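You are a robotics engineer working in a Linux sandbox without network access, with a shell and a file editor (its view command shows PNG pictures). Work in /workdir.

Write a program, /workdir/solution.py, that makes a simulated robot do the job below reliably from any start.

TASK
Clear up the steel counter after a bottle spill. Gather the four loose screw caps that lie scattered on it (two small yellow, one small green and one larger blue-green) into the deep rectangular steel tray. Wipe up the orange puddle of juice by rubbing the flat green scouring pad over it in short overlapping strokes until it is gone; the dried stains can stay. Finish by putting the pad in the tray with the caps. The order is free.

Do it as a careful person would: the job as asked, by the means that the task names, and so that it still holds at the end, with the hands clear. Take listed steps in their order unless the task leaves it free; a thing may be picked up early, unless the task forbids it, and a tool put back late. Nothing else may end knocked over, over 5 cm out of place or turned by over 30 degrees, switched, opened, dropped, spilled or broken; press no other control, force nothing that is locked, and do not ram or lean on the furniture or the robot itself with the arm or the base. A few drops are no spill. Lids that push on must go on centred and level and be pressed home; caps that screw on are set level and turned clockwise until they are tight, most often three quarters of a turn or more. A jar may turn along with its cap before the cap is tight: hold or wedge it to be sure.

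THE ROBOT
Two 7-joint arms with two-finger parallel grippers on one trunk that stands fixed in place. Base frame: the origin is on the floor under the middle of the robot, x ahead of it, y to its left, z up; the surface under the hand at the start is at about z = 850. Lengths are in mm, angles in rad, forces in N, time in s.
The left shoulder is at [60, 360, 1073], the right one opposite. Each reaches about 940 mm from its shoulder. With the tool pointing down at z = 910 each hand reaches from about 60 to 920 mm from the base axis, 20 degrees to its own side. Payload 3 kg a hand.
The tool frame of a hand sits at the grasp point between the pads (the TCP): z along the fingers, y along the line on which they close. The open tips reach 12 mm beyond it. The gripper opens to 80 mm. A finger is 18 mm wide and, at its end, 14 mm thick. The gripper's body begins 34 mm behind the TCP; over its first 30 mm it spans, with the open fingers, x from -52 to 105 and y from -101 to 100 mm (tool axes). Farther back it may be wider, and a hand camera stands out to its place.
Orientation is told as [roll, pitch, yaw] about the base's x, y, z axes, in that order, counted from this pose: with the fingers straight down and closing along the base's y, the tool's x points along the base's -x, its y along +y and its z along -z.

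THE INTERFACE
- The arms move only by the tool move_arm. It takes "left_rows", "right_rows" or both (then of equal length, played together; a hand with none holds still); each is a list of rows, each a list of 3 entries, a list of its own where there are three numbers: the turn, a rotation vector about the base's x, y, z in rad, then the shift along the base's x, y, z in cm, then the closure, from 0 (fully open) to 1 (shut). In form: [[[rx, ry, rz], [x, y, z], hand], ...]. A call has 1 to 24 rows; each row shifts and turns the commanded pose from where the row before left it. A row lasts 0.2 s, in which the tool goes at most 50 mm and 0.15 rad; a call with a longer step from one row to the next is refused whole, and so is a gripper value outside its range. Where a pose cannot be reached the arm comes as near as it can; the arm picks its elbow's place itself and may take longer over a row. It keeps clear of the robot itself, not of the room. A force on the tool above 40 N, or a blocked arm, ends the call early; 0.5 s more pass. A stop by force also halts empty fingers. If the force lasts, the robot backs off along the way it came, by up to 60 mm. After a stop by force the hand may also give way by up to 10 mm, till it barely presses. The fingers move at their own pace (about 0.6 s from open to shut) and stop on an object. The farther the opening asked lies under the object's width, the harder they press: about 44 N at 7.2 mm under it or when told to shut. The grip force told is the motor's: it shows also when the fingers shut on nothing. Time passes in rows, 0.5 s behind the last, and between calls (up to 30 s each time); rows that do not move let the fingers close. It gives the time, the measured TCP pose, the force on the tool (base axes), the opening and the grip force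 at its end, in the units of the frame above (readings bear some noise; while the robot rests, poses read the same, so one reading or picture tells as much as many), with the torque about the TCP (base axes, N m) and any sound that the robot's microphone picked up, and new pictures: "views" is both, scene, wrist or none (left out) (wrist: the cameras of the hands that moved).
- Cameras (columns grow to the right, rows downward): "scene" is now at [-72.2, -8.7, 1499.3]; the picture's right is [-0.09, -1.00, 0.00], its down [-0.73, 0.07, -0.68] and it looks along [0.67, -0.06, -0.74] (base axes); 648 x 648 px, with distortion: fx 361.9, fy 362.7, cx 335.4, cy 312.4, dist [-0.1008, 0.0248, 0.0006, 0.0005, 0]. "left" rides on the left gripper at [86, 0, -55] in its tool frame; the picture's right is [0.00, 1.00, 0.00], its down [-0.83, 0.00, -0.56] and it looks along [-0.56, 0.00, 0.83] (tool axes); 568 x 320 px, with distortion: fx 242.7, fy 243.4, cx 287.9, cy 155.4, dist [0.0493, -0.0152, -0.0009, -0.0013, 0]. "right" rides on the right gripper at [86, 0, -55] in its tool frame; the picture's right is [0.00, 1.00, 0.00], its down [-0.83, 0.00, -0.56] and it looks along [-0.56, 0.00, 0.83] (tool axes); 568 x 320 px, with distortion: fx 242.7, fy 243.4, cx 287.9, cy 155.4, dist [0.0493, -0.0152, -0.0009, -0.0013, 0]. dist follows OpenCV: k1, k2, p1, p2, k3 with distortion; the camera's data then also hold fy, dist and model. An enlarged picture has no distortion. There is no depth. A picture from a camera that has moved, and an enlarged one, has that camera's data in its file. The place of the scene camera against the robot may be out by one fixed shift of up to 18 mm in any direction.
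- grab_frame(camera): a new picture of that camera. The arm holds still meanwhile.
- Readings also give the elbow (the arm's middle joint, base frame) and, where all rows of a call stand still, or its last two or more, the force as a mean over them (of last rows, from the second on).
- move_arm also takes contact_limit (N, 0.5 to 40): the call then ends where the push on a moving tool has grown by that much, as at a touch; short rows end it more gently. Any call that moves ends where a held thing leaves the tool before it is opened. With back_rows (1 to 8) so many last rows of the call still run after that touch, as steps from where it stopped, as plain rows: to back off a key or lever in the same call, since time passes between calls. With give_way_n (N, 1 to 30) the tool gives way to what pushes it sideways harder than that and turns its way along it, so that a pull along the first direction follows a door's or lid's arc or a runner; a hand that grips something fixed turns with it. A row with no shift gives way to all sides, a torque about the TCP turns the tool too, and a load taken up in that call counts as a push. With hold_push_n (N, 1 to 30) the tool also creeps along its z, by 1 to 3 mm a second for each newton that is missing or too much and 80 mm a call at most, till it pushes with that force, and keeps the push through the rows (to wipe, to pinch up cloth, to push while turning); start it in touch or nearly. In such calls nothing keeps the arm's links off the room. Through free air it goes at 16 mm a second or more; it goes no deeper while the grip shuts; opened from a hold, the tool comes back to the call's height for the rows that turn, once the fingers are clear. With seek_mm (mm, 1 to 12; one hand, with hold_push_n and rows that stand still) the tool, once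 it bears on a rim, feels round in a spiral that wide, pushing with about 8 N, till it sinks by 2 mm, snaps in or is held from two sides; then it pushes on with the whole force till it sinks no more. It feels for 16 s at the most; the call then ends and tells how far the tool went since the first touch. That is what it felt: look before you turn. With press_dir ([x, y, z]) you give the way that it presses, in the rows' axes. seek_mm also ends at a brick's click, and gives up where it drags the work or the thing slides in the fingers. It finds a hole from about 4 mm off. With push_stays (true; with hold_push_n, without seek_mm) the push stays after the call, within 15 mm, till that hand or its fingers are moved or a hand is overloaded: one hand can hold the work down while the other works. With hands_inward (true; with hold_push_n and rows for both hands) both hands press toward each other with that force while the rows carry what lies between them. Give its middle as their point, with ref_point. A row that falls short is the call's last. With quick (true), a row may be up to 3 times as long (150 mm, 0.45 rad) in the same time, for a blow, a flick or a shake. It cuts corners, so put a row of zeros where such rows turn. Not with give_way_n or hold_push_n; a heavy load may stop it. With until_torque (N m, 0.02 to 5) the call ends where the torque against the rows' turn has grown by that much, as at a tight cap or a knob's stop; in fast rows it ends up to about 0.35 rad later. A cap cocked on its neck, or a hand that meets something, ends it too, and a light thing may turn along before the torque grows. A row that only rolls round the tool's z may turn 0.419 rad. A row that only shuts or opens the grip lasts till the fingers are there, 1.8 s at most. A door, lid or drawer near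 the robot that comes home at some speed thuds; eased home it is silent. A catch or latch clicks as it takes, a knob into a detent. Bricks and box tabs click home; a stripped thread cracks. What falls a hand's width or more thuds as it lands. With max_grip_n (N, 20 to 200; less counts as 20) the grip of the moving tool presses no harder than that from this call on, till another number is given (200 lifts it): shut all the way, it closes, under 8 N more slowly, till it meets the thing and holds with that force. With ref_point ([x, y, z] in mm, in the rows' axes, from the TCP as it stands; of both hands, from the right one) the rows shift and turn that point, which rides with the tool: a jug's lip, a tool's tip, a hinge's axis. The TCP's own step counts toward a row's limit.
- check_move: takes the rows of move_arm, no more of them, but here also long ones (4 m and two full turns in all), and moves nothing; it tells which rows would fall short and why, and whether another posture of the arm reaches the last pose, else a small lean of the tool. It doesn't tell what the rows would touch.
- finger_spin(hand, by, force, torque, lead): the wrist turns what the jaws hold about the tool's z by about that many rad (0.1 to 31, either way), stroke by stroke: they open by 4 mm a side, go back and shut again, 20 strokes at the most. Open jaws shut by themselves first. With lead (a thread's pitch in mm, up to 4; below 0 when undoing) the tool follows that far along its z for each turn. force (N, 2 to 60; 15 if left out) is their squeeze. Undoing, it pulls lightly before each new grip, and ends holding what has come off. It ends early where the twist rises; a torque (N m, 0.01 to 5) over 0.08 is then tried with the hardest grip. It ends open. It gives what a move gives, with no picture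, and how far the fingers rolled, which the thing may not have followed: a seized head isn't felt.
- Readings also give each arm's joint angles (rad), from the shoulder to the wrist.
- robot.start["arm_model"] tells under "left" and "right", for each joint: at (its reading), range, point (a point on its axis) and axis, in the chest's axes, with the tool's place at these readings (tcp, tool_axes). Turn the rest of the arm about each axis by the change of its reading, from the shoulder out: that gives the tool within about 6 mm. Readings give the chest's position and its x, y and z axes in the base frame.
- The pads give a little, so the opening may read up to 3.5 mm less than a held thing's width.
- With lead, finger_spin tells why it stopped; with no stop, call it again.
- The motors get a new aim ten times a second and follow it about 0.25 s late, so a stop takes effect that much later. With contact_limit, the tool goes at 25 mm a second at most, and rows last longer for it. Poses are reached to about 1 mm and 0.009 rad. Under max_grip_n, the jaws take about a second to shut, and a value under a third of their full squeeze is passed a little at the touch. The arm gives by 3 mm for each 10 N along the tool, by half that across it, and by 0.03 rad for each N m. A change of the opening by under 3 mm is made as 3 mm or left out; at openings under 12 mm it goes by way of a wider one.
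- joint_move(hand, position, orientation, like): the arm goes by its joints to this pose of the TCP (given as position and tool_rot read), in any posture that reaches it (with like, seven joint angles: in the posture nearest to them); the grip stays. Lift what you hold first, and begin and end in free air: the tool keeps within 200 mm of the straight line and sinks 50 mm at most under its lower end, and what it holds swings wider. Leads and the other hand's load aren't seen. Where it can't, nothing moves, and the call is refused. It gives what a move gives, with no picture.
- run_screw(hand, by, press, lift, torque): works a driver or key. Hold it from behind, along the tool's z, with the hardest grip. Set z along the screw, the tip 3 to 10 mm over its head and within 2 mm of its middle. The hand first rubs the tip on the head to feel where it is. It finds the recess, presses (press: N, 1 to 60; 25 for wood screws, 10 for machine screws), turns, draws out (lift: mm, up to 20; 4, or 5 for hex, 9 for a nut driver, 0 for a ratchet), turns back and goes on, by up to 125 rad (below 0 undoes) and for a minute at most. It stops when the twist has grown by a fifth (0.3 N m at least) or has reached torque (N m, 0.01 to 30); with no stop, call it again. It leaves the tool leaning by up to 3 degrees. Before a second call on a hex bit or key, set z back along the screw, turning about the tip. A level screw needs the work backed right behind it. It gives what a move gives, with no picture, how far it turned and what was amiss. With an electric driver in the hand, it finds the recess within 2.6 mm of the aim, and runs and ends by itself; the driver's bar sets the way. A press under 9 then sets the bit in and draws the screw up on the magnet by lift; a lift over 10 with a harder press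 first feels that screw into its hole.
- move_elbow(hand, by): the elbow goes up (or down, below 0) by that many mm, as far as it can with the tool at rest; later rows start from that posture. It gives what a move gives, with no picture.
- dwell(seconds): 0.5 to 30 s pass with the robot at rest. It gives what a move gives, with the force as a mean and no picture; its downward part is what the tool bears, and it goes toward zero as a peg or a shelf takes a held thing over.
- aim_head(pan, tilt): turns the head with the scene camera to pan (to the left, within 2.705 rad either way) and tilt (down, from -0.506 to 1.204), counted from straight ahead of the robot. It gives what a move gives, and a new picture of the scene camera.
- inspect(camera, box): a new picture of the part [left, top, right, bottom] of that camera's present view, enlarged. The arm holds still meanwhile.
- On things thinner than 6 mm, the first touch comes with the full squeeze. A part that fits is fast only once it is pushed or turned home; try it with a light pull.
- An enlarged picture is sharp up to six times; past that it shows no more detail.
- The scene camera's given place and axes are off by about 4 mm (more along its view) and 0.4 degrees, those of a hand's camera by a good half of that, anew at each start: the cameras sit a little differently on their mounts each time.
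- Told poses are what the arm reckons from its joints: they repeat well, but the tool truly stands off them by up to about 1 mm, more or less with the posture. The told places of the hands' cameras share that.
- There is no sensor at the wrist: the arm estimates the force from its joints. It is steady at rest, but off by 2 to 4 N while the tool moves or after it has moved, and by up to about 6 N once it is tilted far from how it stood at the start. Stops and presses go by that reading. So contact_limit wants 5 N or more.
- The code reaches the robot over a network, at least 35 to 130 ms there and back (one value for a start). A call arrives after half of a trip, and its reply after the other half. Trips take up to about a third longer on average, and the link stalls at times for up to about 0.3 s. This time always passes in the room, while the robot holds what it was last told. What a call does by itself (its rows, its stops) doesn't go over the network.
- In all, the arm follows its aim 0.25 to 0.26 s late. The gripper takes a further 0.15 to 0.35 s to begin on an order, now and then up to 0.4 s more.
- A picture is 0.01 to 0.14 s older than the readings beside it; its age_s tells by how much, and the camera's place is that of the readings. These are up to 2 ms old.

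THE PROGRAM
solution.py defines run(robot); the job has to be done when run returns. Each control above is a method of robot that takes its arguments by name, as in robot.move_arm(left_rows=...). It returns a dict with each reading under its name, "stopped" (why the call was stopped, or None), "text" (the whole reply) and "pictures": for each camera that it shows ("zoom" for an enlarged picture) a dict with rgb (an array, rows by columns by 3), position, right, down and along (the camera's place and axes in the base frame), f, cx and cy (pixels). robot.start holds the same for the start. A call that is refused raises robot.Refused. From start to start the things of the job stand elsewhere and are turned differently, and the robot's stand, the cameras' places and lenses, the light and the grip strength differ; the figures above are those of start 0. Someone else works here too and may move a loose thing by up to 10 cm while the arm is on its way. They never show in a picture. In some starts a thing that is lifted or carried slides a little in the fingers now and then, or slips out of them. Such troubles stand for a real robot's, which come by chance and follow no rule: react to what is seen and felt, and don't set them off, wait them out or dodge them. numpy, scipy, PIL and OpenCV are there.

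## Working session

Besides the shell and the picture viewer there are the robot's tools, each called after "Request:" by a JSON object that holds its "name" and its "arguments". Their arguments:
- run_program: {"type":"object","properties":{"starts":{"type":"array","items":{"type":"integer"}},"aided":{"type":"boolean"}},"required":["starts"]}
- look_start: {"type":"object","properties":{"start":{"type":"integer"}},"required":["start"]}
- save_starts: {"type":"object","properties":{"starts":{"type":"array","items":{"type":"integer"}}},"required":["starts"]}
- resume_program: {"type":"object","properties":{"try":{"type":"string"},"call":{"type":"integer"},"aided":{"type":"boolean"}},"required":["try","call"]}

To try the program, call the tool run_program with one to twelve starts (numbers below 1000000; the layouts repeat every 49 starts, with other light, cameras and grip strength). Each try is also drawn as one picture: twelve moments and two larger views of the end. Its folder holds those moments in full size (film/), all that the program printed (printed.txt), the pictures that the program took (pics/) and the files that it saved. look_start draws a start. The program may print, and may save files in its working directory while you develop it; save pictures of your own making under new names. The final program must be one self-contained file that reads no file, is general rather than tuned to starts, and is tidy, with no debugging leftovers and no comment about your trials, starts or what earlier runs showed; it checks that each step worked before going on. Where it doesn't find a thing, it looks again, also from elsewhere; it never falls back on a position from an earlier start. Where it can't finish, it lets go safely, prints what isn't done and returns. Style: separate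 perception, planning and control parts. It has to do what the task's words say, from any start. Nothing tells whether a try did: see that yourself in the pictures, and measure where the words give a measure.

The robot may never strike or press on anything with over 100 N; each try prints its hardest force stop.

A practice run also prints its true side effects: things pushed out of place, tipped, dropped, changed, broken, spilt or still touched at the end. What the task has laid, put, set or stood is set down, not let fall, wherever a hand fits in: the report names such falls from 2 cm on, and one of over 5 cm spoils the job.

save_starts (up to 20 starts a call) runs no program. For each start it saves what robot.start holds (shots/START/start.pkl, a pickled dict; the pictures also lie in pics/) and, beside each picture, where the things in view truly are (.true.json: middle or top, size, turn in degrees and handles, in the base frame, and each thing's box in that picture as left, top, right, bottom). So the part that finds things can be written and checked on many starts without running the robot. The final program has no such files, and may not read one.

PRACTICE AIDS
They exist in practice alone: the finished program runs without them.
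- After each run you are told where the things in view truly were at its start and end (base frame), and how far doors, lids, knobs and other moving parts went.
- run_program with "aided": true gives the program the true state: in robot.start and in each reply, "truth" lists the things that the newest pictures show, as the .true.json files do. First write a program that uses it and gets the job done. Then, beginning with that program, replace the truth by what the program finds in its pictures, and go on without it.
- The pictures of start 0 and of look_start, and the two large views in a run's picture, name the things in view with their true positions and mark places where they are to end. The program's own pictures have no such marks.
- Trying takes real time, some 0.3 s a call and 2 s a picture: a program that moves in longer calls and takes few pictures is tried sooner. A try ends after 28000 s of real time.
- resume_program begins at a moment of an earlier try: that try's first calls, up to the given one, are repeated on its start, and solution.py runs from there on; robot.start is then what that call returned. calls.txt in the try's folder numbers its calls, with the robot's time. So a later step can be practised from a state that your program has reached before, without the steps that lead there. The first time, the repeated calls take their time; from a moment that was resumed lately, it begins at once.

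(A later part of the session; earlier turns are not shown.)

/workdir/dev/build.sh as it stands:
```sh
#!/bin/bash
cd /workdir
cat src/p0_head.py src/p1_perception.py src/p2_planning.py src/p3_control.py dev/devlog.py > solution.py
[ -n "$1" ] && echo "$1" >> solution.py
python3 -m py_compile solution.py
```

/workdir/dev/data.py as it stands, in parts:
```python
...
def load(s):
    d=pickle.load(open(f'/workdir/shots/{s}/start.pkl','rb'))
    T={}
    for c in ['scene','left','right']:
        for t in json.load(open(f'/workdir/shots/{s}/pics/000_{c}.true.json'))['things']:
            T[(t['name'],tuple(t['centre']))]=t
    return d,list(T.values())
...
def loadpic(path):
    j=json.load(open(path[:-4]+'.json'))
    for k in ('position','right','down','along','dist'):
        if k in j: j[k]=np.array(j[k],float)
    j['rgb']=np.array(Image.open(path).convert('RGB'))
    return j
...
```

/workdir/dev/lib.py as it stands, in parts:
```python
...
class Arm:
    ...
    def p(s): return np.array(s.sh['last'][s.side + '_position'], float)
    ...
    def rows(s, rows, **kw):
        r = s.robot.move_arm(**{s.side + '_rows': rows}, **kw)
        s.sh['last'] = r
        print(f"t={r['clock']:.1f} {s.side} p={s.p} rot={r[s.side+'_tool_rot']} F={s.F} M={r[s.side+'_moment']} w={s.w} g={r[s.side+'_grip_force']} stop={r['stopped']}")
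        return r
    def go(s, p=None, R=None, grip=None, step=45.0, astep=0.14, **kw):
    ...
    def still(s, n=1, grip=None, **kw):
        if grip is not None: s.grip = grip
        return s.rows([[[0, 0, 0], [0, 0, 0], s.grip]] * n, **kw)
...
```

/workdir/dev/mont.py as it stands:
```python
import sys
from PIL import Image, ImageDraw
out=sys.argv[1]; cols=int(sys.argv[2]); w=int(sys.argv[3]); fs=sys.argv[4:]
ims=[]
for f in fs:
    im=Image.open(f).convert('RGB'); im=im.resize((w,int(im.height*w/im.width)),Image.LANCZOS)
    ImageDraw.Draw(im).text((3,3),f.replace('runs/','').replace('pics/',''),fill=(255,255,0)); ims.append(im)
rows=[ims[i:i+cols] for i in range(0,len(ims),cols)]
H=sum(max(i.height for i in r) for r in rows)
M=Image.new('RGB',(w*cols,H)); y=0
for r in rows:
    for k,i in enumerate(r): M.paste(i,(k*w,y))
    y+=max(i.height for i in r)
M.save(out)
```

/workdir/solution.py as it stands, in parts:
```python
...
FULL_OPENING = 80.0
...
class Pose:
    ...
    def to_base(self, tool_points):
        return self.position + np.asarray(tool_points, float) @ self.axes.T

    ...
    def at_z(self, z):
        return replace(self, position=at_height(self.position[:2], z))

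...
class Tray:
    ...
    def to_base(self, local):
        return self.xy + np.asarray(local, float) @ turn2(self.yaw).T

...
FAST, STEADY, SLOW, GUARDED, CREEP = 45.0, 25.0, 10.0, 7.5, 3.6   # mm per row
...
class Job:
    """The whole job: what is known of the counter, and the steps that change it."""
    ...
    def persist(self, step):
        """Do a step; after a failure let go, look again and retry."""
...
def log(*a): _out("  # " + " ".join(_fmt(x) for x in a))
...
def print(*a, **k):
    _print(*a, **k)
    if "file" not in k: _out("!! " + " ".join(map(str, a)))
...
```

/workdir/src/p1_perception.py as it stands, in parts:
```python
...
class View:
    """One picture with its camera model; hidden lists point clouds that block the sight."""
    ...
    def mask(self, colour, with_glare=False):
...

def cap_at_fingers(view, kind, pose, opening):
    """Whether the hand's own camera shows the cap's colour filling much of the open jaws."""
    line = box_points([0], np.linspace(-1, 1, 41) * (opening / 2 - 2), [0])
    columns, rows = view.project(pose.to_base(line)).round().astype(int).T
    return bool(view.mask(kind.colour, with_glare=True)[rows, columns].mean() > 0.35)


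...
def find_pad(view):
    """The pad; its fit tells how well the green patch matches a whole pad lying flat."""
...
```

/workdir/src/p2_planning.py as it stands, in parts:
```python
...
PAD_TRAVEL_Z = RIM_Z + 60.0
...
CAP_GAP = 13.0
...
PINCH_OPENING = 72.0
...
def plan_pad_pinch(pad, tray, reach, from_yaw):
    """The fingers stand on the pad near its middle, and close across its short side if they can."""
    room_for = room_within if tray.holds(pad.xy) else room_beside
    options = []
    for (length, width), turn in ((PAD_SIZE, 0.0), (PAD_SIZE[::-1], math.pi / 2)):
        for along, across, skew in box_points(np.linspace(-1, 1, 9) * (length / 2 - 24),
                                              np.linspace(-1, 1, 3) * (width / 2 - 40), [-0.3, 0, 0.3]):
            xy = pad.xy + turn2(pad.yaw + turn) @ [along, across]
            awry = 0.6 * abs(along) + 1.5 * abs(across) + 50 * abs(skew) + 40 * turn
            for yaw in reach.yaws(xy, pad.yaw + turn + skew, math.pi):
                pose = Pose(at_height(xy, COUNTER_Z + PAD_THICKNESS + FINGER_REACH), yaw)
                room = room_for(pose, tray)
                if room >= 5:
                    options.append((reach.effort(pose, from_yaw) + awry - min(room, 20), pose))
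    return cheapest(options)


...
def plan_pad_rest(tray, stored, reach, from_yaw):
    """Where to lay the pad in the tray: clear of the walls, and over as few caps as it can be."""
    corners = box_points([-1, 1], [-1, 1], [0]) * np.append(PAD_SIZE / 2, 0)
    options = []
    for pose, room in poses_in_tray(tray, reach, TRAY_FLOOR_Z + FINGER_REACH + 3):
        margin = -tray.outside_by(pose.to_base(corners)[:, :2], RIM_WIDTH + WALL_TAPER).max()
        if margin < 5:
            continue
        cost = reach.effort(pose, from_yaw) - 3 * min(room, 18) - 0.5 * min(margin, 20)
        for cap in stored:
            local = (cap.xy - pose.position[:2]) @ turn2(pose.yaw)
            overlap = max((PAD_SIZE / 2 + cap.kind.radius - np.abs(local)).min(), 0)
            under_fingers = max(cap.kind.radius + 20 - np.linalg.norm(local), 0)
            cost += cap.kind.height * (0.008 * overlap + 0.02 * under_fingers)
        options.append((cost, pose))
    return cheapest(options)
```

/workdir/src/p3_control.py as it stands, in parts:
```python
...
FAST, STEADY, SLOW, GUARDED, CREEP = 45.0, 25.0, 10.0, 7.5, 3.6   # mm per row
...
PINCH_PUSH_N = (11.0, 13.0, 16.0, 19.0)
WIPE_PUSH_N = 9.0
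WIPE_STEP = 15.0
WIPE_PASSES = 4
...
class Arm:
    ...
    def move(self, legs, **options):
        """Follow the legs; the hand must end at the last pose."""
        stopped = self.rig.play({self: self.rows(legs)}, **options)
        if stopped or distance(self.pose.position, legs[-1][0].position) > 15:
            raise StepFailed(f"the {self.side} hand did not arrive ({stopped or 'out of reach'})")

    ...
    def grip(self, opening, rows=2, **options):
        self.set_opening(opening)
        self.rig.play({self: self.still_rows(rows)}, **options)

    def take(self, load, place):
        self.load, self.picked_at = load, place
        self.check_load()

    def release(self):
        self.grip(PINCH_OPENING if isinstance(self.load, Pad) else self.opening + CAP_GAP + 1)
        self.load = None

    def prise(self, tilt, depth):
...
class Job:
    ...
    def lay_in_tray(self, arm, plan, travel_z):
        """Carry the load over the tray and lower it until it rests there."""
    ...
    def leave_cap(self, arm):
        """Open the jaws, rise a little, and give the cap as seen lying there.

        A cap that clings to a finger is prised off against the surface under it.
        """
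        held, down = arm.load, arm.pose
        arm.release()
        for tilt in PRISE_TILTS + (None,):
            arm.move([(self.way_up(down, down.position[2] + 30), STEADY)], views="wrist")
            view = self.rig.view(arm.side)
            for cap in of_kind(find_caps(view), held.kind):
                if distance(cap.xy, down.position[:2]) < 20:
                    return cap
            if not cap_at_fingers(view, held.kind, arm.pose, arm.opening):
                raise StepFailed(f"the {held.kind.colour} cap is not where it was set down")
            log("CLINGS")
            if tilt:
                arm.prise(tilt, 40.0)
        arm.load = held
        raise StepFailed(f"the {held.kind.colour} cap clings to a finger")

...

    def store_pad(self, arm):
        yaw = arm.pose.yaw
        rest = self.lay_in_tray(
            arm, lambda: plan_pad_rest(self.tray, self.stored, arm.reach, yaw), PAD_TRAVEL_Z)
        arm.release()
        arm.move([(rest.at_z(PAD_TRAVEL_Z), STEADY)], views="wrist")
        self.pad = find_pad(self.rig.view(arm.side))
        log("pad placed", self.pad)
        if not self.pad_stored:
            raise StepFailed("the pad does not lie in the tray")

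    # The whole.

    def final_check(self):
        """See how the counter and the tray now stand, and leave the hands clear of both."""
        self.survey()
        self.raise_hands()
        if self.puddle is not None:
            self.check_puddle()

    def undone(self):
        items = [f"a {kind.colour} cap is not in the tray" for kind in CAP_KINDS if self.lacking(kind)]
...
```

View /workdir/runs/016_start1042/film.png

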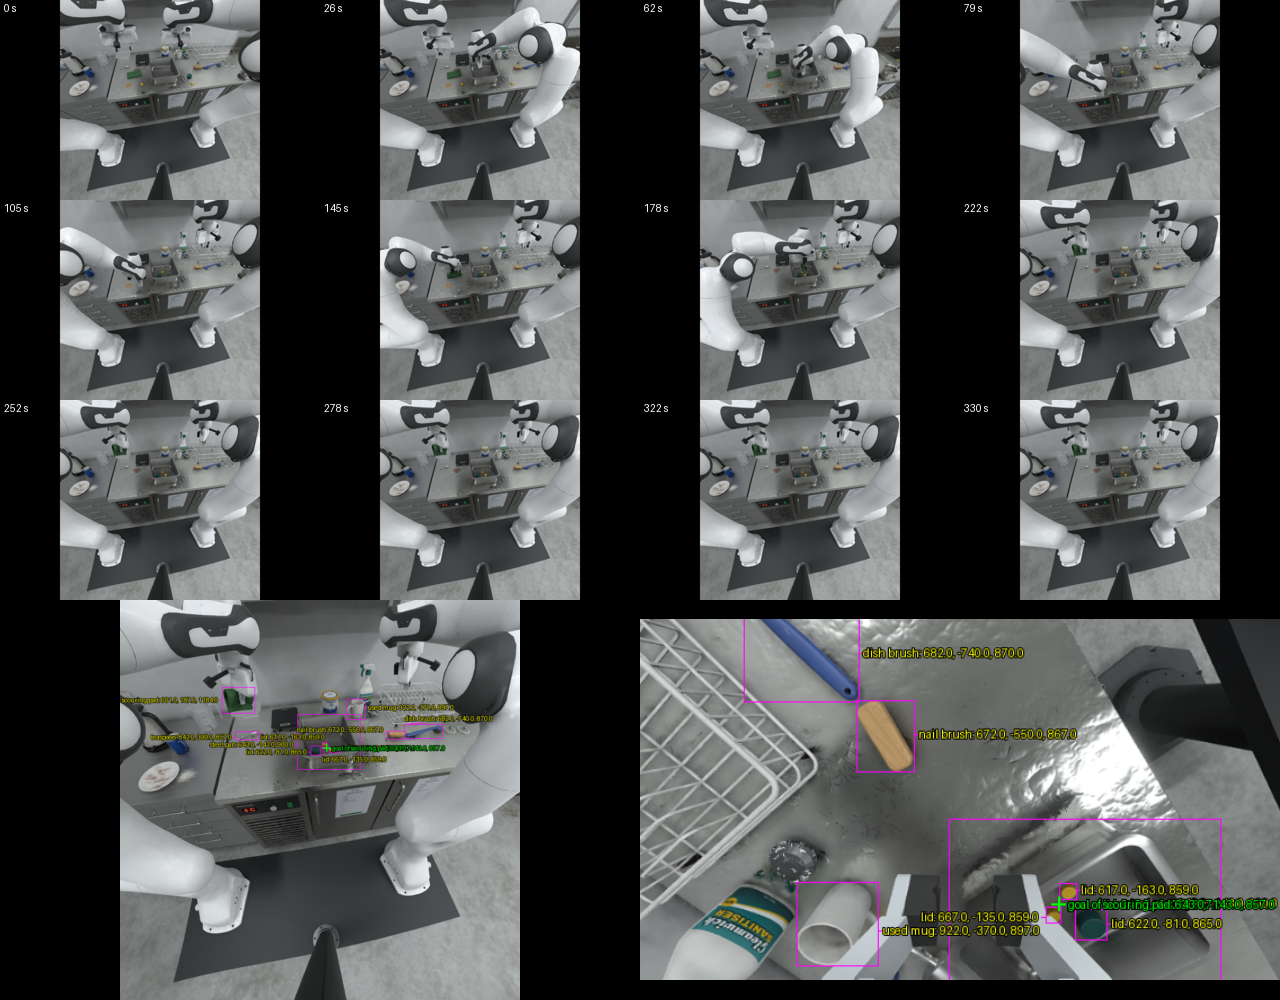

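```bash
cd /workdir; python3 dev/mont.py dev/m0.png 2 568 runs/016_start1042/pics/078_left.png runs/016_start1042/pics/082_left.png runs/016_start1042/pics/083_left.png $(ls runs/016_start2021/pics/*left.png | tail -4 | head -1) $(ls runs/009_start1042/pics/*left.png | tail -4 | head -2); for r in runs/016_start* runs/010_start*; do n=$(grep -n "pad placed" $r/log.txt | head -1 | cut -d: -f1); [ -n "$n" ] && { echo -n "$r "; sed -n "$((n-5)),$((n))p" $r/log.txt | grep -E "w=|placed" | tail -4 | sed -E 's/^\[[0-9]+\] t=[0-9.]+ //; s/cont8.*//; s/Pose\[ *[-0-9.]+ +[-0-9.]+//; s/F=\[[^]]*\]//' | tr '\n' '|'; echo; }; done | cut -c1-220
```

```text
runs/016_start1042 l    888.9]y-181l-0  w=3.1 g=42.3 |l   888.1]y-181l-0  w=72.2 g=0.5  |l   1008.1]y-181l0  w=72.2 g=0.1  |  # pad placed Pad[510.1  -3.7]1.5/0.34|
runs/016_start2021 l    880.7]y-88l0  w=3.0 g=38.1 |l   882. ]y-88l1  w=72.2 g=0.3  |l  1005.9]y-89l-1  w=72.0 g=0.0  |  # pad placed Pad[ 422.8 -266.2]178.7/0.76|
runs/016_start3061 l   878.2]y-167l-0  w=3.4 g=34.9 |l   879.1]y-167l-0  w=71.6 g=0.0  |l  1006.4]y-167l1  w=71.6 g=0.1  |  # pad placed Pad[ 525.1 -228.9]98.5/0.75|
runs/016_start4979 l   879.3]y-84l-0  w=3.4 g=31.8 |l   880. ]y-84l-0  w=71.8 g=0.6  |l  1007.5]y-84l-0  w=71.4 g=0.0  |  # pad placed Pad[ 437.4 -228.6]1.8/0.80|
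runs/016_start597 l  880.7]y-185l-0  w=3.4 g=37.4 |l  881.2]y-185l-0  w=71.7 g=0.1  |l  1007.7]y-185l0  w=71.7 g=0.0  |  # pad placed Pad[494.5 -43.9]86.0/0.85|
runs/016_start9825 l   879.4]y-82l0  w=3.3 g=36.0 |l   878.4]y-82l-0  w=71.5 g=0.2  |l  1009.1]y-82l-0  w=71.5 g=0.1  |  # pad placed Pad[ 408.7 -236.1]8.0/0.78|
runs/010_start104583 l    874.5]y-212l0  w=3.4 g=36.0 |l   875.5]y-212l0  w=72.5 g=0.0  |l  1007.5]y-212l-0  w=72.5 g=0.0  |  # pad placed Pad[ 584.1 -162.9]147.4/0.83|
runs/010_start12309 l   875.4]y-88l0  w=3.2 g=41.4 |l   875.3]y-88l0  w=72.2 g=0.0  |l  1007.8]y-89l-0  w=72.2 g=0.0  |  # pad placed Pad[ 522.1 -192.9]91.5/0.77|
runs/010_start220028 l   872.9]y-86l6  w=3.4 g=34.8 |l   875. ]y-86l6  w=72.1 g=0.1  |l  1002.8]y-85l6  w=72.0 g=0.0  |  # pad placed Pad[ 572.1 -258.2]88.8/0.46|
runs/010_start30394 l   885.4]y-92l6  w=3.2 g=39.1 |l   883.6]y-92l6  w=72.4 g=0.1  |l  1009.6]y-92l6  w=72.4 g=0.2  |  # pad placed Pad[ 575.2 -220.5]90.9/0.69|
runs/010_start343068 l    886.2]y-95l0  w=3.6 g=37.5 |l   884.9]y-95l0  w=72.5 g=0.1  |l  1010.5]y-95l-0  w=71.7 g=0.1  |  # pad placed Pad[ 538.7 -238. ]83.7/0.64|
runs/010_start451310 l   875.2]y-105l0  w=3.6 g=31.8 |l   874.3]y-105l0  w=71.2 g=0.1  |l  1009.5]y-105l-0  w=71.6 g=0.0  |  # pad placed Pad[ 607.8 -140.2]72.0/0.78|
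runs/010_start58717 l   875.6]y-14l0  w=6.4 g=11.6 |l   874.4]y-14l-0  w=72.2 g=0.0  |l   1008.7]y-14l-0  w=72.5 g=0.1  |  # pad placed Pad[ 493.9 -239.9]168.9/0.50|
runs/010_start600026 l   874.7]y-87l0  w=3.4 g=33.4 |l   874.9]y-87l-0  w=72.2 g=0.2  |l  1008.5]y-87l-0  w=72.2 g=0.0  |  # pad placed Pad[ 460.5 -197. ]94.2/0.75|
runs/010_start7015 l   876. ]y-113l-0  w=3.4 g=34.0 |l   874.8]y-113l0  w=71.9 g=0.2  |l  1008.3]y-113l-0  w=71.9 g=0.0  |  # pad placed Pad[ 498.7 -146.8]69.0/0.57|
runs/010_start731004 l   875.1]y-81l6  w=3.8 g=29.6 |l   875.2]y-81l6  w=72.0 g=0.0  |l  1008.3]y-81l6  w=72.2 g=0.1  |  # pad placed Pad[ 540.3 -232. ]97.9/0.62|
runs/010_start77779 l   873.9]y-86l1  w=3.5 g=34.8 |l   874.5]y-86l0  w=71.8 g=0.1  |l  1008.2]y-87l-0  w=71.8 g=0.2  |  # pad placed Pad[ 532.1 -197.3]94.7/0.78|
runs/010_start888884 l   875.1]y-89l0  w=6.0 g=14.9 |l   874.2]y-89l0  w=71.8 g=0.1  |l  1009.1]y-89l0  w=71.8 g=0.2  |  # pad placed Pad[ 443.8 -233.1]91.0/0.79|
```

View /workdir/dev/m0.png

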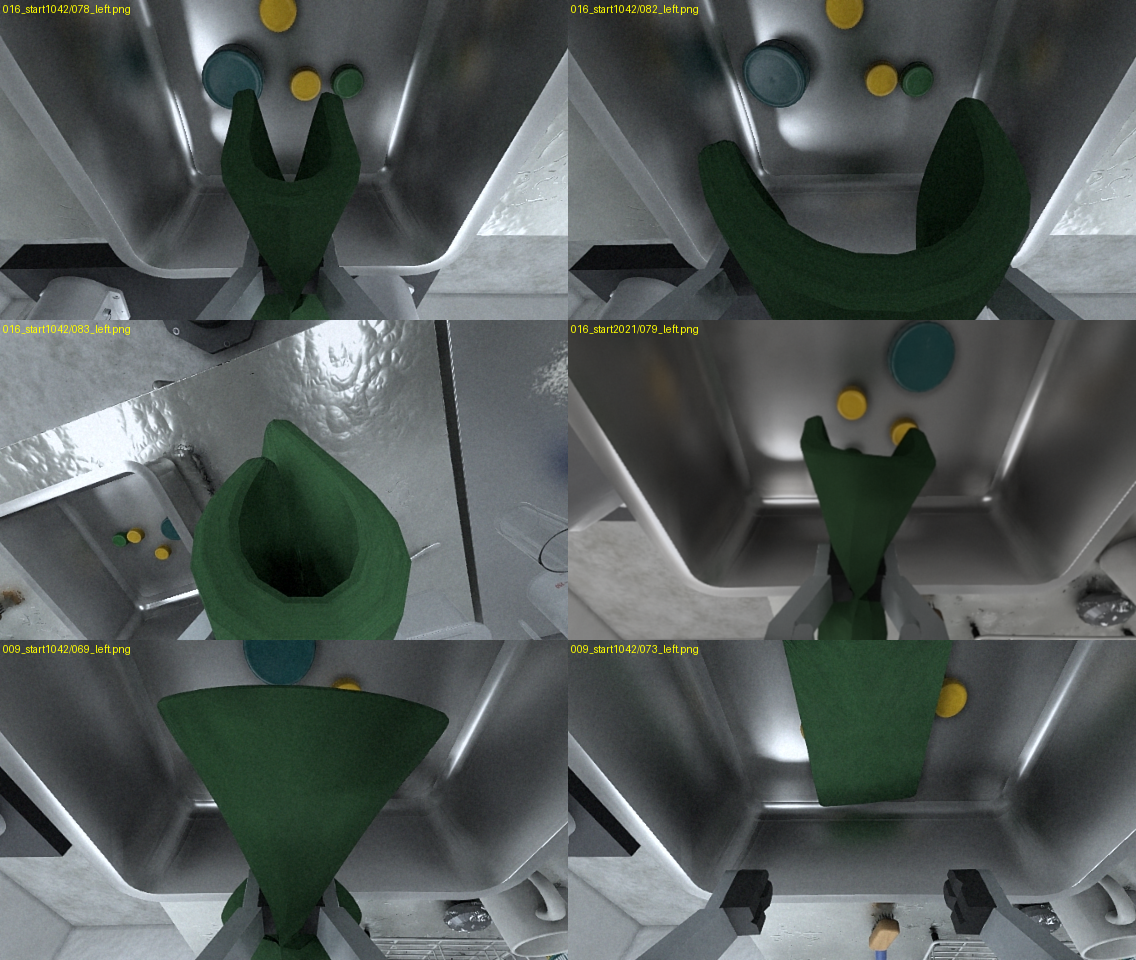

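```bash
cd /workdir; sed -n 40,70p dev/lib.py; sed -n 79,84p runs/016_start1042/calls.txt; cp dev/lib.py solution.py; cat >> solution.py <<'E'

def run(robot):
    np.set_printoptions(precision=1, suppress=True)
    a = Arm(robot, 'left', {'last': robot.start})
    a.grip = 0.0
    x, y = a.p[:2]
    def truth(r):
        print('   ', [(t['name'][:5], t['centre']) for t in r.get('truth', []) if t['name'] in ('scouring pad', 'steel pan')])
    for k in range(3):
        a.go([x, y, 866], step=7.5, contact_limit=8)
        a.rows([[[0,0,0],[0,0,0],0.0]]*3, hold_push_n=10)
        a.rows([[[0,0,0],[1.0,0,0],0.0]]*5, hold_push_n=10, views='wrist')
        r = a.go([x + 50, y, 1000], step=25, views='wrist'); truth(r)
        pad = [t for t in r.get('truth', []) if t['name'] == 'scouring pad']
        if pad and pad[0]['centre'][2] < 900: break
        a.go([x, y, 1000])
E
```

```text
        if grip is not None: s.grip = grip
        return s.rows([[[0, 0, 0], [0, 0, 0], s.grip]] * n, **kw)
def project(pic, P):
    P = np.atleast_2d(np.array(P, float)) - pic['position']
    z = P @ pic['along']; x = P @ pic['right'] / z; y = P @ pic['down'] / z
    if pic.get('dist') is not None:
        k1, k2, p1, p2, k3 = pic['dist']; r2 = x * x + y * y
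        g = 1 + k1 * r2 + k2 * r2 ** 2 + k3 * r2 ** 3
        x, y = x * g + 2 * p1 * x * y + p2 * (r2 + 2 * x * x), y * g + p1 * (r2 + 2 * y * y) + 2 * p2 * x * y
    return np.stack([pic['cx'] + pic['f'] * x, pic['cy'] + pic.get('fy', pic['f']) * y], 1)
def zoom_at(robot, pic, P, half, cam='scene'):
    u, v = project(pic, P)[0]
    H, W = pic['rgb'].shape[:2]
    u = min(max(u, half), W - half); v = min(max(v, half), H - half)
    return robot.inspect(camera=cam, box=[int(u - half), int(v - half), int(u + half), int(v + half)])
def truth(r, name):
    t = r['truth']
    if isinstance(t, dict):
        out = []
        for v in t.values():
            if isinstance(v, list): out += v
            elif isinstance(v, dict): out += v.get('things', [])
        t = out
    return [x for x in t if x['name'] == name]
79 217.0 s move_arm
80 219.2 s move_arm
81 222.2 s move_arm
82 224.2 s move_arm
83 227.1 s move_arm
84 230.1 s move_arm
```

Request:
{"name": "resume_program", "arguments": {"try": "016_start1042", "call": 70, "aided": true}}

```text
start 1042: the program ran to its end; ended at 237 s after 16 calls; force stops 0; side effects: scouring pad is still touched; picture: runs/017_start1042/film.png
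truly, at the start (base frame, mm): lid middle [432.0, 80.0, 855.0], turned -90.0 degrees; steel pan middle [643.0, -143.0, 900.0], turned 0.0 degrees; lid middle [462.0, -400.0, 855.0], turned -90.0 degrees; lid middle [562.0, -410.0, 861.0], turned -90.0 degrees; lid middle [532.0, 90.0, 855.0], turned -90.0 degrees; scouring pad middle [700.0, 170.0, 855.0]
truly, at the end (base frame, mm): lid middle [615.0, -193.0, 859.0], turned -89.0 degrees; steel pan middle [643.0, -143.0, 900.0], turned 0.0 degrees; lid middle [667.0, -135.0, 859.0], turned -90.0 degrees; lid middle [622.0, -81.0, 865.0], turned -88.0 degrees; lid middle [617.0, -163.0, 859.0], turned -50.0 degrees; scouring pad middle [534.0, 174.0, 999.0]; fridge thermostat dial middle [406.0, 175.0, 712.0], turned to 0.0 degrees (shut -60.0, open 60.0); fridge power switch middle [414.0, 90.0, 714.0], turned to 9.0 degrees (shut -9.0, open 9.0); nail brush middle [672.0, -550.0, 867.0], turned -102.0 degrees; teaspoon middle [842.0, 300.0, 857.0], turned -80.0 degrees
truly, parts that move: kitchen scale tare button slides from 0 (shut) to 2 (open) mm: -0 at the start, -0 to -0 on the way, -0 at the end; fridge power switch turns from -9 (shut) to 9 (open) degrees: 9 at the start, 9 to 9 on the way, 9 at the end; fridge thermostat dial turns from -60 (shut) to 60 (open) degrees: 0 at the start, 0 to 0 on the way, 0 at the end; first fridge door turns from 0 (shut) to 105 (open) degrees: 0 at the start, 0 to 0 on the way, 0 at the end
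t=202.2 left p=[532.9 164.7 999.7] rot=[-0.004, 0.253, -0.344] F=[ 1.4  0.2 -0.4] M=[-0.1, 0.18, 0.14] w=80.0 g=0.0 stop=None
t=208.2 left p=[533.2 164.4 867.4] rot=[0.005, 0.251, -0.34] F=[-0.3  0.   4.8] M=[0.46, -0.08, 0.11] w=80.0 g=0.1 stop=None
t=209.4 left p=[532.9 164.2 866.2] rot=[0.012, 0.25, -0.34] F=[ 0.6 -0.3  9.6] M=[0.68, -0.12, 0.18] w=80.0 g=0.0 stop=None
t=210.9 left p=[580.5 163.8 865.8] rot=[0.019, 0.251, -0.33] F=[-7.3 -1.9 14.9] M=[0.84, -0.3, 0.22] w=80.0 g=0.0 stop=None
t=212.7 left p=[581.9 166.3 993.6] rot=[0.0, 0.253, -0.344] F=[ 0.4 -1.7 -0.1] M=[0.14, -0.05, -0.09] w=80.0 g=0.1 stop=None
    [('steel', [643.0, -143.0, 900.0]), ('scour', [584.0, 175.0, 993.0])]
t=213.7 left p=[533.  165.4 999.9] rot=[0.0, 0.251, -0.344] F=[ 0.3 -1.3 -1.8] M=[0.28, -0.02, -0.13] w=80.0 g=0.0 stop=None
t=219.7 left p=[531.3 165.4 868.7] rot=[0.005, 0.251, -0.344] F=[ 0.4 -3.2  3.8] M=[0.54, 0.07, 0.26] w=80.0 g=0.2 stop=None
t=220.8 left p=[531.  165.1 866.9] rot=[0.012, 0.25, -0.342] F=[-0.1 -2.9  7.5] M=[0.69, -0.03, 0.29] w=80.0 g=0.0 stop=None
t=222.4 left p=[578.  165.  865.9] rot=[0.023, 0.251, -0.331] F=[-8.8 -0.7 16.4] M=[0.78, -0.42, 0.3] w=80.0 g=0.1 stop=None
t=224.2 left p=[583.3 166.8 993.7] rot=[-0.002, 0.255, -0.344] F=[-0.1 -0.3 -0.7] M=[0.0, 0.0, -0.12] w=80.0 g=0.0 stop=None
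    [('steel', [643.0, -143.0, 900.0]), ('scour', [585.0, 176.0, 993.0])]
t=225.2 left p=[531.7 165.  999.4] rot=[0.0, 0.253, -0.346] F=[0.4 0.4 0.7] M=[-0.02, -0.07, 0.01] w=80.0 g=0.0 stop=None
t=231.2 left p=[532.6 164.6 868.5] rot=[0.004, 0.253, -0.344] F=[ 0.9 -0.8  2.9] M=[0.24, 0.1, 0.01] w=80.0 g=0.0 stop=None
t=232.3 left p=[532.3 164.8 866.6] rot=[0.012, 0.251, -0.342] F=[-0.5 -3.2  9.8] M=[0.67, -0.16, -0.1] w=80.0 g=0.1 stop=None
t=233.9 left p=[580.1 164.7 866.2] rot=[0.021, 0.253, -0.33] F=[-8.  -2.7 16.5] M=[0.81, -0.31, 0.15] w=80.0 g=0.1 stop=None
t=235.7 left p=[581.8 166.9 993.5] rot=[0.004, 0.249, -0.344] F=[ 0.3 -3.6  0.1] M=[0.34, 0.0, -0.2] w=80.0 g=0.0 stop=None
    [('steel', [643.0, -143.0, 900.0]), ('scour', [584.0, 176.0, 993.0])]
t=236.8 left p=[531.4 164.5 999.4] rot=[0.004, 0.248, -0.344] F=[-1.4 -1.5  1.7] M=[0.24, -0.19, -0.11] w=80.0 g=0.1 stop=None
```

```bash
cd /workdir; grep -E " 18[4-9]\.[0-9] s" runs/016_start1042/calls.txt; python3 dev/mont.py dev/m0.png 3 400 $(ls runs/017_start1042/pics/*left.png | head -3) runs/017_start1042/film/*.png 2>&1 | tail -1; ls runs/017_start1042/film
```

```text
67 184.7 s move_arm
68 187.7 s move_arm
69 189.2 s move_arm
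00_0s.png
01_20s.png
02_32s.png
03_55s.png
04_74s.png
05_86s.png
06_105s.png
07_126s.png
08_151s.png
09_185s.png
10_208s.png
11_237s.png
```

```bash
cd /workdir; cp dev/lib.py solution.py; cat >> solution.py <<'E'

def run(robot):
    np.set_printoptions(precision=1, suppress=True)
    a = Arm(robot, 'left', {'last': robot.start})
    a.grip = 0.1
    x, y = a.p[:2]
    def out(r):
        pad = [t for t in r.get('truth', []) if t['name'] == 'scouring pad']
        print('   ', [t['centre'] for t in pad])
        return pad and pad[0]['centre'][2] < 900
    a.grip = 0.0
    a.go([x, y, 866], step=7.5, contact_limit=8, views='wrist')
    a.rows([[[0,0,0],[0,0,0],0.0]]*3, hold_push_n=10)
    a.rows([[[0,0,0],[1.0,0,0],0.0]]*5, hold_push_n=10, views='wrist')
    if out(a.go([x + 50, y, 1000], step=25, views='wrist')): return
E
```

```text
(no output)
```

Request:
{"name": "resume_program", "arguments": {"try": "016_start1042", "call": 69, "aided": true}}

```text
start 1042: the program ran to its end; ended at 200 s after 4 calls; force stops 0; side effects: scouring pad is still touched; picture: runs/018_start1042/film.png
truly, at the start (base frame, mm): lid middle [432.0, 80.0, 855.0], turned -90.0 degrees; steel pan middle [643.0, -143.0, 900.0], turned 0.0 degrees; lid middle [462.0, -400.0, 855.0], turned -90.0 degrees; lid middle [562.0, -410.0, 861.0], turned -90.0 degrees; lid middle [532.0, 90.0, 855.0], turned -90.0 degrees; scouring pad middle [700.0, 170.0, 855.0]
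truly, at the end (base frame, mm): lid middle [660.0, -195.0, 859.0], turned -105.0 degrees; steel pan middle [643.0, -143.0, 900.0], turned 0.0 degrees; lid middle [667.0, -135.0, 859.0], turned -90.0 degrees; lid middle [668.0, -80.0, 865.0], turned -81.0 degrees; lid middle [617.0, -163.0, 859.0], turned -50.0 degrees; scouring pad middle [644.0, -149.0, 1003.0]; hand scoop middle [892.0, -170.0, 871.0], turned -85.0 degrees; nail brush middle [672.0, -550.0, 867.0], turned -102.0 degrees; used mug middle [922.0, -370.0, 897.0], turned 110.0 degrees; kitchen scale middle [972.0, 70.0, 859.0], turned -90.0 degrees; fridge power switch middle [414.0, 90.0, 714.0], turned to 9.0 degrees (shut -9.0, open 9.0)
truly, parts that move: kitchen scale tare button slides from 0 (shut) to 2 (open) mm: -0 at the start, -0 to -0 on the way, -0 at the end; fridge power switch turns from -9 (shut) to 9 (open) degrees: 9 at the start, 9 to 9 on the way, 9 at the end; fridge thermostat dial turns from -60 (shut) to 60 (open) degrees: 0 at the start, 0 to 0 on the way, 0 at the end; first fridge door turns from 0 (shut) to 105 (open) degrees: 0 at the start, 0 to 0 on the way, 0 at the end
t=195.1 left p=[ 594.5 -143.1  888. ] rot=[0.0, -0.002, 3.131] F=[-0.2 -2.1  2.1] M=[0.39, -0.02, 0.03] w=80.0 g=0.0 stop=stopped in row 18 (left hand): the force on the tool changed by as much as was asked; the commanded pose now lies on the row's line, as far along as the tool got
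t=196.3 left p=[ 594.6 -143.   887.4] rot=[-0.007, 0.0, 3.133] F=[-2.6 -1.   8.2] M=[0.69, -0.05, 0.11] w=80.0 g=0.1 stop=None
t=197.9 left p=[ 643.  -143.5  887.3] rot=[-0.009, 0.002, 3.136] F=[-3.1 -0.6  9.9] M=[0.41, -0.16, 0.21] w=80.0 g=0.0 stop=None
t=199.5 left p=[ 644.9 -142.2  994.5] rot=[0.0, 0.0, 3.137] F=[-0.7 -2.4 -1.5] M=[0.18, -0.14, -0.1] w=80.0 g=0.0 stop=None
    [[644.0, -149.0, 1003.0]]
```

```bash
cd /workdir; cp dev/lib.py solution.py; cat >> solution.py <<'E'

def run(robot):
    np.set_printoptions(precision=1, suppress=True)
    a = Arm(robot, 'left', {'last': robot.start})
    x, y = a.p[:2]
    def out(r):
        pad = [t for t in r.get('truth', []) if t['name'] == 'scouring pad']
        print('   ', [t['centre'] for t in pad])
        return pad and pad[0]['centre'][2] < 900
    a.still(3, grip=1.0, views='wrist')
    a.go([578, y, 1000])
    a.go([578, y, 866], step=7.5, contact_limit=8, views='wrist')
    a.still(3, hold_push_n=12)
    a.still(6, grip=0.0, hold_push_n=12, views='wrist')
    if out(a.go([578, y, 1000], step=25, views='wrist')): return
E
```

```text
(no output)
```

Request:
{"name": "resume_program", "arguments": {"try": "016_start1042", "call": 69, "aided": true}}

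```text
start 1042: the program ran to its end; ended at 208 s after 6 calls; force stops 0; side effects: none; picture: runs/019_start1042/film.png
truly, at the start (base frame, mm): lid middle [432.0, 80.0, 855.0], turned -90.0 degrees; steel pan middle [643.0, -143.0, 900.0], turned 0.0 degrees; lid middle [462.0, -400.0, 855.0], turned -90.0 degrees; lid middle [562.0, -410.0, 861.0], turned -90.0 degrees; lid middle [532.0, 90.0, 855.0], turned -90.0 degrees; scouring pad middle [700.0, 170.0, 855.0]
truly, at the end (base frame, mm): lid middle [616.0, -193.0, 859.0], turned -88.0 degrees; steel pan middle [643.0, -143.0, 900.0], turned 0.0 degrees; lid middle [667.0, -135.0, 859.0], turned -90.0 degrees; lid middle [623.0, -65.0, 865.0], turned -88.0 degrees; lid middle [618.0, -162.0, 859.0], turned -46.0 degrees; scouring pad middle [571.0, -161.0, 863.0]; hand scoop middle [892.0, -170.0, 871.0], turned -85.0 degrees; nail brush middle [672.0, -550.0, 867.0], turned -102.0 degrees; fridge power switch middle [414.0, 90.0, 714.0], turned to 9.0 degrees (shut -9.0, open 9.0); used mug middle [922.0, -370.0, 897.0], turned 110.0 degrees
truly, parts that move: fridge power switch turns from -9 (shut) to 9 (open) degrees: 9 at the start, 9 to 9 on the way, 9 at the end; fridge thermostat dial turns from -60 (shut) to 60 (open) degrees: 0 at the start, 0 to 0 on the way, 0 at the end; first fridge door turns from 0 (shut) to 105 (open) degrees: 0 at the start, 0 to 0 on the way, 0 at the end
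t=195.2 left p=[ 593.7 -143.  1008. ] rot=[0.002, -0.003, 3.131] F=[-0.6 -2.   0.8] M=[0.38, 0.06, -0.06] w=5.9 g=8.5 stop=None
t=196.0 left p=[ 578.9 -142.8  999.7] rot=[0.002, -0.002, 3.131] F=[-2.2 -0.7 -0.4] M=[0.27, -0.18, -0.02] w=5.9 g=8.5 stop=None
t=202.0 left p=[ 579. -144.  871.] rot=[0.002, 0.0, 3.131] F=[-2.  -1.3  7. ] M=[0.15, -0.01, 0.08] w=5.9 g=8.1 stop=None
t=203.2 left p=[ 579.1 -144.3  869.9] rot=[0.002, 0.002, 3.131] F=[-2.6 -1.8  9.8] M=[0.22, -0.07, 0.1] w=5.9 g=8.6 stop=None
t=205.9 left p=[ 579.1 -145.9  870.1] rot=[-0.005, 0.0, 3.131] F=[ 0.3 -6.4 11.9] M=[0.7, 0.07, -0.05] w=79.6 g=0.1 stop=None
t=207.7 left p=[ 576.7 -139.6  991.5] rot=[0.002, -0.002, 3.131] F=[ 0.   1.  -0.6] M=[0.05, 0.02, -0.16] w=80.0 g=0.0 stop=None
    [[571.0, -161.0, 863.0]]
```

```bash
cd /workdir; python3 - <<'E'
def sub(p,a,b):
    s=open(p).read(); assert s.count(a)==1,(p,a,s.count(a)); open(p,'w').write(s.replace(a,b))
P1,P2,P3='src/p1_perception.py','src/p2_planning.py','src/p3_control.py'
sub(P1,'''def cap_at_fingers(view, kind, pose, opening):
    """Whether the hand's own camera shows the cap's colour filling much of the open jaws."""''','''def colour_at_fingers(view, colour, pose, opening):
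    """Whether the hand's own camera shows that colour filling much of the open jaws."""''')
sub(P1,'view.mask(kind.colour, with_glare=True)[rows, columns]','view.mask(colour, with_glare=True)[rows, columns]')
sub(P3,'cap_at_fingers(view, held.kind, arm.pose','colour_at_fingers(view, held.kind.colour, arm.pose')
sub(P2,'''            under_fingers = max(cap.kind.radius + 20 - np.linalg.norm(local), 0)
''','''            from_jaws = math.hypot(local[0], max(abs(local[1]) - FULL_OPENING / 2, 0))
            under_fingers = max(cap.kind.radius + 16 - from_jaws, 0)
''')
sub(P3,'''    def release(self):
        self.grip(PINCH_OPENING if isinstance(self.load, Pad) else self.opening + CAP_GAP + 1)
        self.load = None
''','''    def release(self):
        self.grip(FULL_OPENING if isinstance(self.load, Pad) else self.opening + CAP_GAP + 1)
        self.load = None
''')
sub(P3,'''    def store_pad(self, arm):
        yaw = arm.pose.yaw
        rest = self.lay_in_tray(
            arm, lambda: plan_pad_rest(self.tray, self.stored, arm.reach, yaw), PAD_TRAVEL_Z)
        arm.release()
        arm.move([(rest.at_z(PAD_TRAVEL_Z), STEADY)], views="wrist")
        self.pad = find_pad(self.rig.view(arm.side))
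        log("pad placed", self.pad)
        if not self.pad_stored:
''','''    def store_pad(self, arm):
        """Lay the pad in the tray; if it springs up between the fingers, spread it with a push."""
        held, yaw = arm.load, arm.pose.yaw
        for attempt in range(3):
            rest = self.lay_in_tray(
                arm, lambda: plan_pad_rest(self.tray, self.stored, arm.reach, yaw), PAD_TRAVEL_Z)
            if attempt:
                arm.grip(0.0, rows=3, hold_push_n=SPREAD_PUSH_N)
                arm.grip(FULL_OPENING, rows=6, hold_push_n=SPREAD_PUSH_N)
            arm.release()
            arm.move([(rest.at_z(PAD_TRAVEL_Z), STEADY)], views="wrist")
            view = self.rig.view(arm.side)
            if not colour_at_fingers(view, "green", arm.pose, arm.opening):
                self.pad = find_pad(view)
                break
            log("PAD WEDGED")
            arm.grip(0.0, rows=3)
            arm.take(held, arm.picked_at)
        log("pad placed", self.pad)
        if not self.pad_stored:
''')
sub(P3,'WIPE_PUSH_N = 9.0\n','SPREAD_PUSH_N = 12.0\nWIPE_PUSH_N = 9.0\n')
E
dev/build.sh; cat > dev/t16.py <<'E'
import sys,glob,re,json,math,numpy as np
sys.path.insert(0,'/workdir'); sys.path.insert(0,'/workdir/dev')
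import solution as S, data
for r in sorted(glob.glob('runs/016_*')+glob.glob('runs/010_*')+glob.glob('runs/015_*')):
    L=open(r+'/log.txt').read().split('\n')
    i=[k for k,l in enumerate(L) if 'pad placed' in l]
    if not i: continue
    l=[l for l in L[:i[0]] if l.startswith('[')][-1]
    m=re.search(r' ([lr]) Pose\[(.*?)\]y(\S+?)l(\S+) .*w=(\S+)',l)
    pose=S.Pose(np.array(m[2].split(),float),math.radians(float(m[3])),math.radians(float(m[4])))
    side='left' if m[1]=='l' else 'right'
    cam=pose.to_base([86,0,-55])
    c=[f for f in sorted(glob.glob(r+f'/pics/*{side}.json')) if np.linalg.norm(np.array(json.load(open(f))['position'])-cam)<14]
    v=S.View(data.loadpic(c[-1][:-5]+'.png'))
    print(r[5:],c[-1][-13:-5],S.colour_at_fingers(v,'green',pose,float(m[5])),end=' | ')
E
python3 dev/t16.py
```

```text
010_start104583 092_left False | 010_start12309 074_left False | 010_start220028 073_left False | 010_start30394 072_left False | 010_start343068 130_left False | 010_start451310 128_left False | 010_start58717 071_left False | 010_start600026 073_left False | 010_start7015 073_left False | 010_start731004 073_left False | 010_start77779 116_left False | 010_start888884 071_left False | 015_start1006 054_left False | 015_start1028 029_left False | 015_start1030 081_left False | 015_start1033 085_left False | 015_start492 063_left False | 015_start545 089_left False | 016_start1042 082_left True | 016_start2021 083_left False | 016_start3061 080_left False | 016_start4979 084_left False | 016_start597 079_left False | 016_start9825 080_left False | 
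```

```bash
cd /workdir; dev/build.sh; sed -i 's/+ 40 \* turn/- 40 * turn/' solution.py; cat >> solution.py <<'E'
_lay = Job.lay_in_tray
def lay(self, arm, plan, z):
    rest = _lay(self, arm, plan, z)
    if not getattr(self, "once", 0):
        self.once = 1
        arm.move([(arm.pose.at_z(arm.pose.position[2] + 16), SLOW)])
    return rest
Job.lay_in_tray = lay
Job.wipe = lambda self, arm: setattr(self, "wiped", True)
def go(self):
    self.persist(self.use_pad); print(self.pad_stored)
Job.run = go
E
python3 -m py_compile solution.py
```

```text
(no output)
```

Request:
{"name": "run_program", "arguments": {"starts": [1042,2021,597,492], "aided": true}}

```text
start 1042: the program ran to its end; ended at 47 s after 15 calls; force stops 0; side effects: scouring pad was laid on the spill, not wiped over it; picture: runs/020_start1042/film.png
truly, at the start (base frame, mm): lid middle [432.0, 80.0, 855.0], turned -90.0 degrees; steel pan middle [643.0, -143.0, 900.0], turned 0.0 degrees; lid middle [462.0, -400.0, 855.0], turned -90.0 degrees; lid middle [562.0, -410.0, 861.0], turned -90.0 degrees; lid middle [532.0, 90.0, 855.0], turned -90.0 degrees; scouring pad middle [700.0, 170.0, 855.0]
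truly, at the end (base frame, mm): lid middle [432.0, 80.0, 855.0], turned -90.0 degrees; steel pan middle [643.0, -143.0, 900.0], turned 0.0 degrees; lid middle [462.0, -400.0, 855.0], turned -90.0 degrees; lid middle [562.0, -410.0, 861.0], turned -90.0 degrees; lid middle [532.0, 90.0, 855.0], turned -90.0 degrees; scouring pad middle [626.0, -156.0, 859.0]; hand scoop middle [892.0, -170.0, 871.0], turned -85.0 degrees; nail brush middle [672.0, -550.0, 867.0], turned -102.0 degrees; used mug middle [922.0, -370.0, 897.0], turned 110.0 degrees; fridge power switch middle [414.0, 90.0, 714.0], turned to 9.0 degrees (shut -9.0, open 9.0); kitchen scale middle [972.0, 70.0, 859.0], turned -90.0 degrees
truly, parts that move: kitchen scale tare button slides from 0 (shut) to 2 (open) mm: -0 at the start, -0 to -0 on the way, -0 at the end; fridge thermostat dial turns from -60 (shut) to 60 (open) degrees: 0 at the start, 0 to 0 on the way, 0 at the end; fridge power switch turns from -9 (shut) to 9 (open) degrees: 9 at the start, 9 to 9 on the way, 9 at the end
True

start 2021: the program ran to its end; ended at 47 s after 15 calls; force stops 0; side effects: scouring pad was laid on the spill, not wiped over it; picture: runs/020_start2021/film.png
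truly, at the start (base frame, mm): lid middle [315.0, 30.0, 855.0], turned -90.0 degrees; steel pan middle [456.0, -244.0, 900.0], turned 1.0 degrees; lid middle [345.0, -450.0, 855.0], turned -90.0 degrees; lid middle [445.0, -460.0, 861.0], turned -90.0 degrees; lid middle [415.0, 40.0, 855.0], turned -90.0 degrees; scouring pad middle [600.0, 120.0, 855.0]; clear tub lid middle [875.0, 240.0, 956.0], turned -87.0 degrees; teaspoon middle [725.0, 250.0, 857.0], turned -80.0 degrees; kitchen scale tare button middle [769.0, -35.0, 869.0], slid to -0.0 (shut 0.0, open 2.0); clear tub middle [875.0, 240.0, 900.0], turned -87.0 degrees; kitchen scale middle [855.0, 20.0, 859.0], turned -90.0 degrees; tumbler middle [720.0, 450.0, 896.0], turned -90.0 degrees
truly, at the end (base frame, mm): lid middle [315.0, 30.0, 855.0], turned -90.0 degrees; steel pan middle [456.0, -244.0, 900.0], turned 1.0 degrees; lid middle [345.0, -450.0, 855.0], turned -90.0 degrees; lid middle [445.0, -460.0, 861.0], turned -90.0 degrees; lid middle [415.0, 40.0, 855.0], turned -90.0 degrees; scouring pad middle [444.0, -259.0, 859.0]; hand scoop middle [775.0, -220.0, 871.0], turned -85.0 degrees; nail brush middle [555.0, -600.0, 867.0], turned -102.0 degrees; kitchen scale tare button middle [769.0, -35.0, 869.0], slid to -0.0 (shut 0.0, open 2.0); used mug middle [805.0, -420.0, 897.0], turned 110.0 degrees; fridge power switch middle [314.0, 40.0, 714.0], turned to 9.0 degrees (shut -9.0, open 9.0)
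truly, parts that move: kitchen scale tare button slides from 0 (shut) to 2 (open) mm: -0 at the start, -0 to -0 on the way, -0 at the end; fridge thermostat dial turns from -60 (shut) to 60 (open) degrees: 0 at the start, 0 to 0 on the way, 0 at the end; fridge power switch turns from -9 (shut) to 9 (open) degrees: 9 at the start, 9 to 9 on the way, 9 at the end; first fridge door turns from 0 (shut) to 105 (open) degrees: 0 at the start, 0 to 0 on the way, 0 at the end
True

start 597: the program ran to its end; ended at 47 s after 15 calls; force stops 0; side effects: scouring pad was laid on the spill, not wiped over it; picture: runs/020_start597/film.png
truly, at the start (base frame, mm): lid middle [375.0, 130.0, 855.0], turned -90.0 degrees; steel pan middle [518.0, -92.0, 900.0], turned -95.0 degrees; lid middle [405.0, -350.0, 855.0], turned -90.0 degrees; lid middle [505.0, -360.0, 861.0], turned -90.0 degrees; lid middle [475.0, 140.0, 855.0], turned -90.0 degrees; scouring pad middle [650.0, 220.0, 855.0]; mug middle [890.0, -280.0, 1497.0], turned -140.0 degrees; sanitiser bottle trigger middle [979.0, -384.0, 1075.0], turned to -0.0 degrees (shut 0.0, open 20.0); used mug middle [865.0, -320.0, 897.0], turned 110.0 degrees; mug middle [890.0, -410.0, 1497.0], turned -157.0 degrees; side plate middle [950.0, -80.0, 1460.0], turned -113.0 degrees; lid middle [965.0, -180.0, 956.0], turned -90.0 degrees; side plate middle [950.0, -80.0, 1466.0], turned -69.0 degrees; hand scoop middle [835.0, -120.0, 871.0], turned -85.0 degrees; side plate middle [950.0, -80.0, 1472.0], turned -88.0 degrees; side plate middle [950.0, -80.0, 1479.0], turned -115.0 degrees
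truly, at the end (base frame, mm): lid middle [375.0, 130.0, 855.0], turned -90.0 degrees; steel pan middle [518.0, -92.0, 900.0], turned -95.0 degrees; lid middle [405.0, -350.0, 855.0], turned -90.0 degrees; lid middle [505.0, -360.0, 861.0], turned -90.0 degrees; lid middle [475.0, 140.0, 855.0], turned -90.0 degrees; scouring pad middle [499.0, -97.0, 859.0]; nail brush middle [615.0, -500.0, 867.0], turned -102.0 degrees; fridge power switch middle [364.0, 140.0, 714.0], turned to 9.0 degrees (shut -9.0, open 9.0)
truly, parts that move: sanitiser bottle trigger turns from 0 (shut) to 20 (open) degrees: -0 at the start, -0 to -0 on the way, -0 at the end; kitchen scale tare button slides from 0 (shut) to 2 (open) mm: -0 at the start, -0 to -0 on the way, -0 at the end; fridge thermostat dial turns from -60 (shut) to 60 (open) degrees: 0 at the start, 0 to 0 on the way, 0 at the end; fridge power switch turns from -9 (shut) to 9 (open) degrees: 9 at the start, 9 to 9 on the way, 9 at the end; first fridge door turns from 0 (shut) to 105 (open) degrees: 0 at the start, 0 to 0 on the way, 0 at the end
True

start 492: the program ran to its end; ended at 119 s after 40 calls; force stops 0; side effects: scouring pad is still touched; scouring pad was laid on the spill, not wiped over it; picture: runs/020_start492/film.png
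truly, at the start (base frame, mm): lid middle [498.0, 80.0, 855.0], turned -90.0 degrees; steel pan middle [650.0, -155.0, 900.0], turned -2.0 degrees; lid middle [528.0, -400.0, 855.0], turned -90.0 degrees; lid middle [628.0, -410.0, 861.0], turned -90.0 degrees; lid middle [598.0, 90.0, 855.0], turned -90.0 degrees; scouring pad middle [700.0, 170.0, 855.0]; mug middle [940.0, -330.0, 1497.0], turned -140.0 degrees
truly, at the end (base frame, mm): lid middle [498.0, 80.0, 855.0], turned -90.0 degrees; steel pan middle [650.0, -155.0, 900.0], turned -2.0 degrees; lid middle [528.0, -400.0, 855.0], turned -90.0 degrees; lid middle [628.0, -410.0, 861.0], turned -90.0 degrees; lid middle [598.0, 90.0, 855.0], turned -90.0 degrees; scouring pad middle [552.0, 151.0, 1185.0]; hand scoop middle [958.0, -170.0, 871.0], turned -85.0 degrees; kitchen scale tare button middle [952.0, 15.0, 869.0], slid to -0.0 (shut 0.0, open 2.0)
truly, parts that move: kitchen scale tare button slides from 0 (shut) to 2 (open) mm: -0 at the start, -0 to -0 on the way, -0 at the end; fridge thermostat dial turns from -60 (shut) to 60 (open) degrees: 0 at the start, 0 to 0 on the way, 0 at the end; fridge power switch turns from -9 (shut) to 9 (open) degrees: 9 at the start, 9 to 9 on the way, 9 at the end; first fridge door turns from 0 (shut) to 105 (open) degrees: 0 at the start, 0 to 0 on the way, 0 at the end
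Looking again: the pad does not lie in the tray.
Looking again: the pad is not in sight.
Looking again: the pad is not in sight.
Looking again: the pad is not in sight.
Looking again: the pad is not in sight.
Looking again: the pad is not in sight.
Looking again: the pad is not in sight.
Looking again: the pad is not in sight.
False
```

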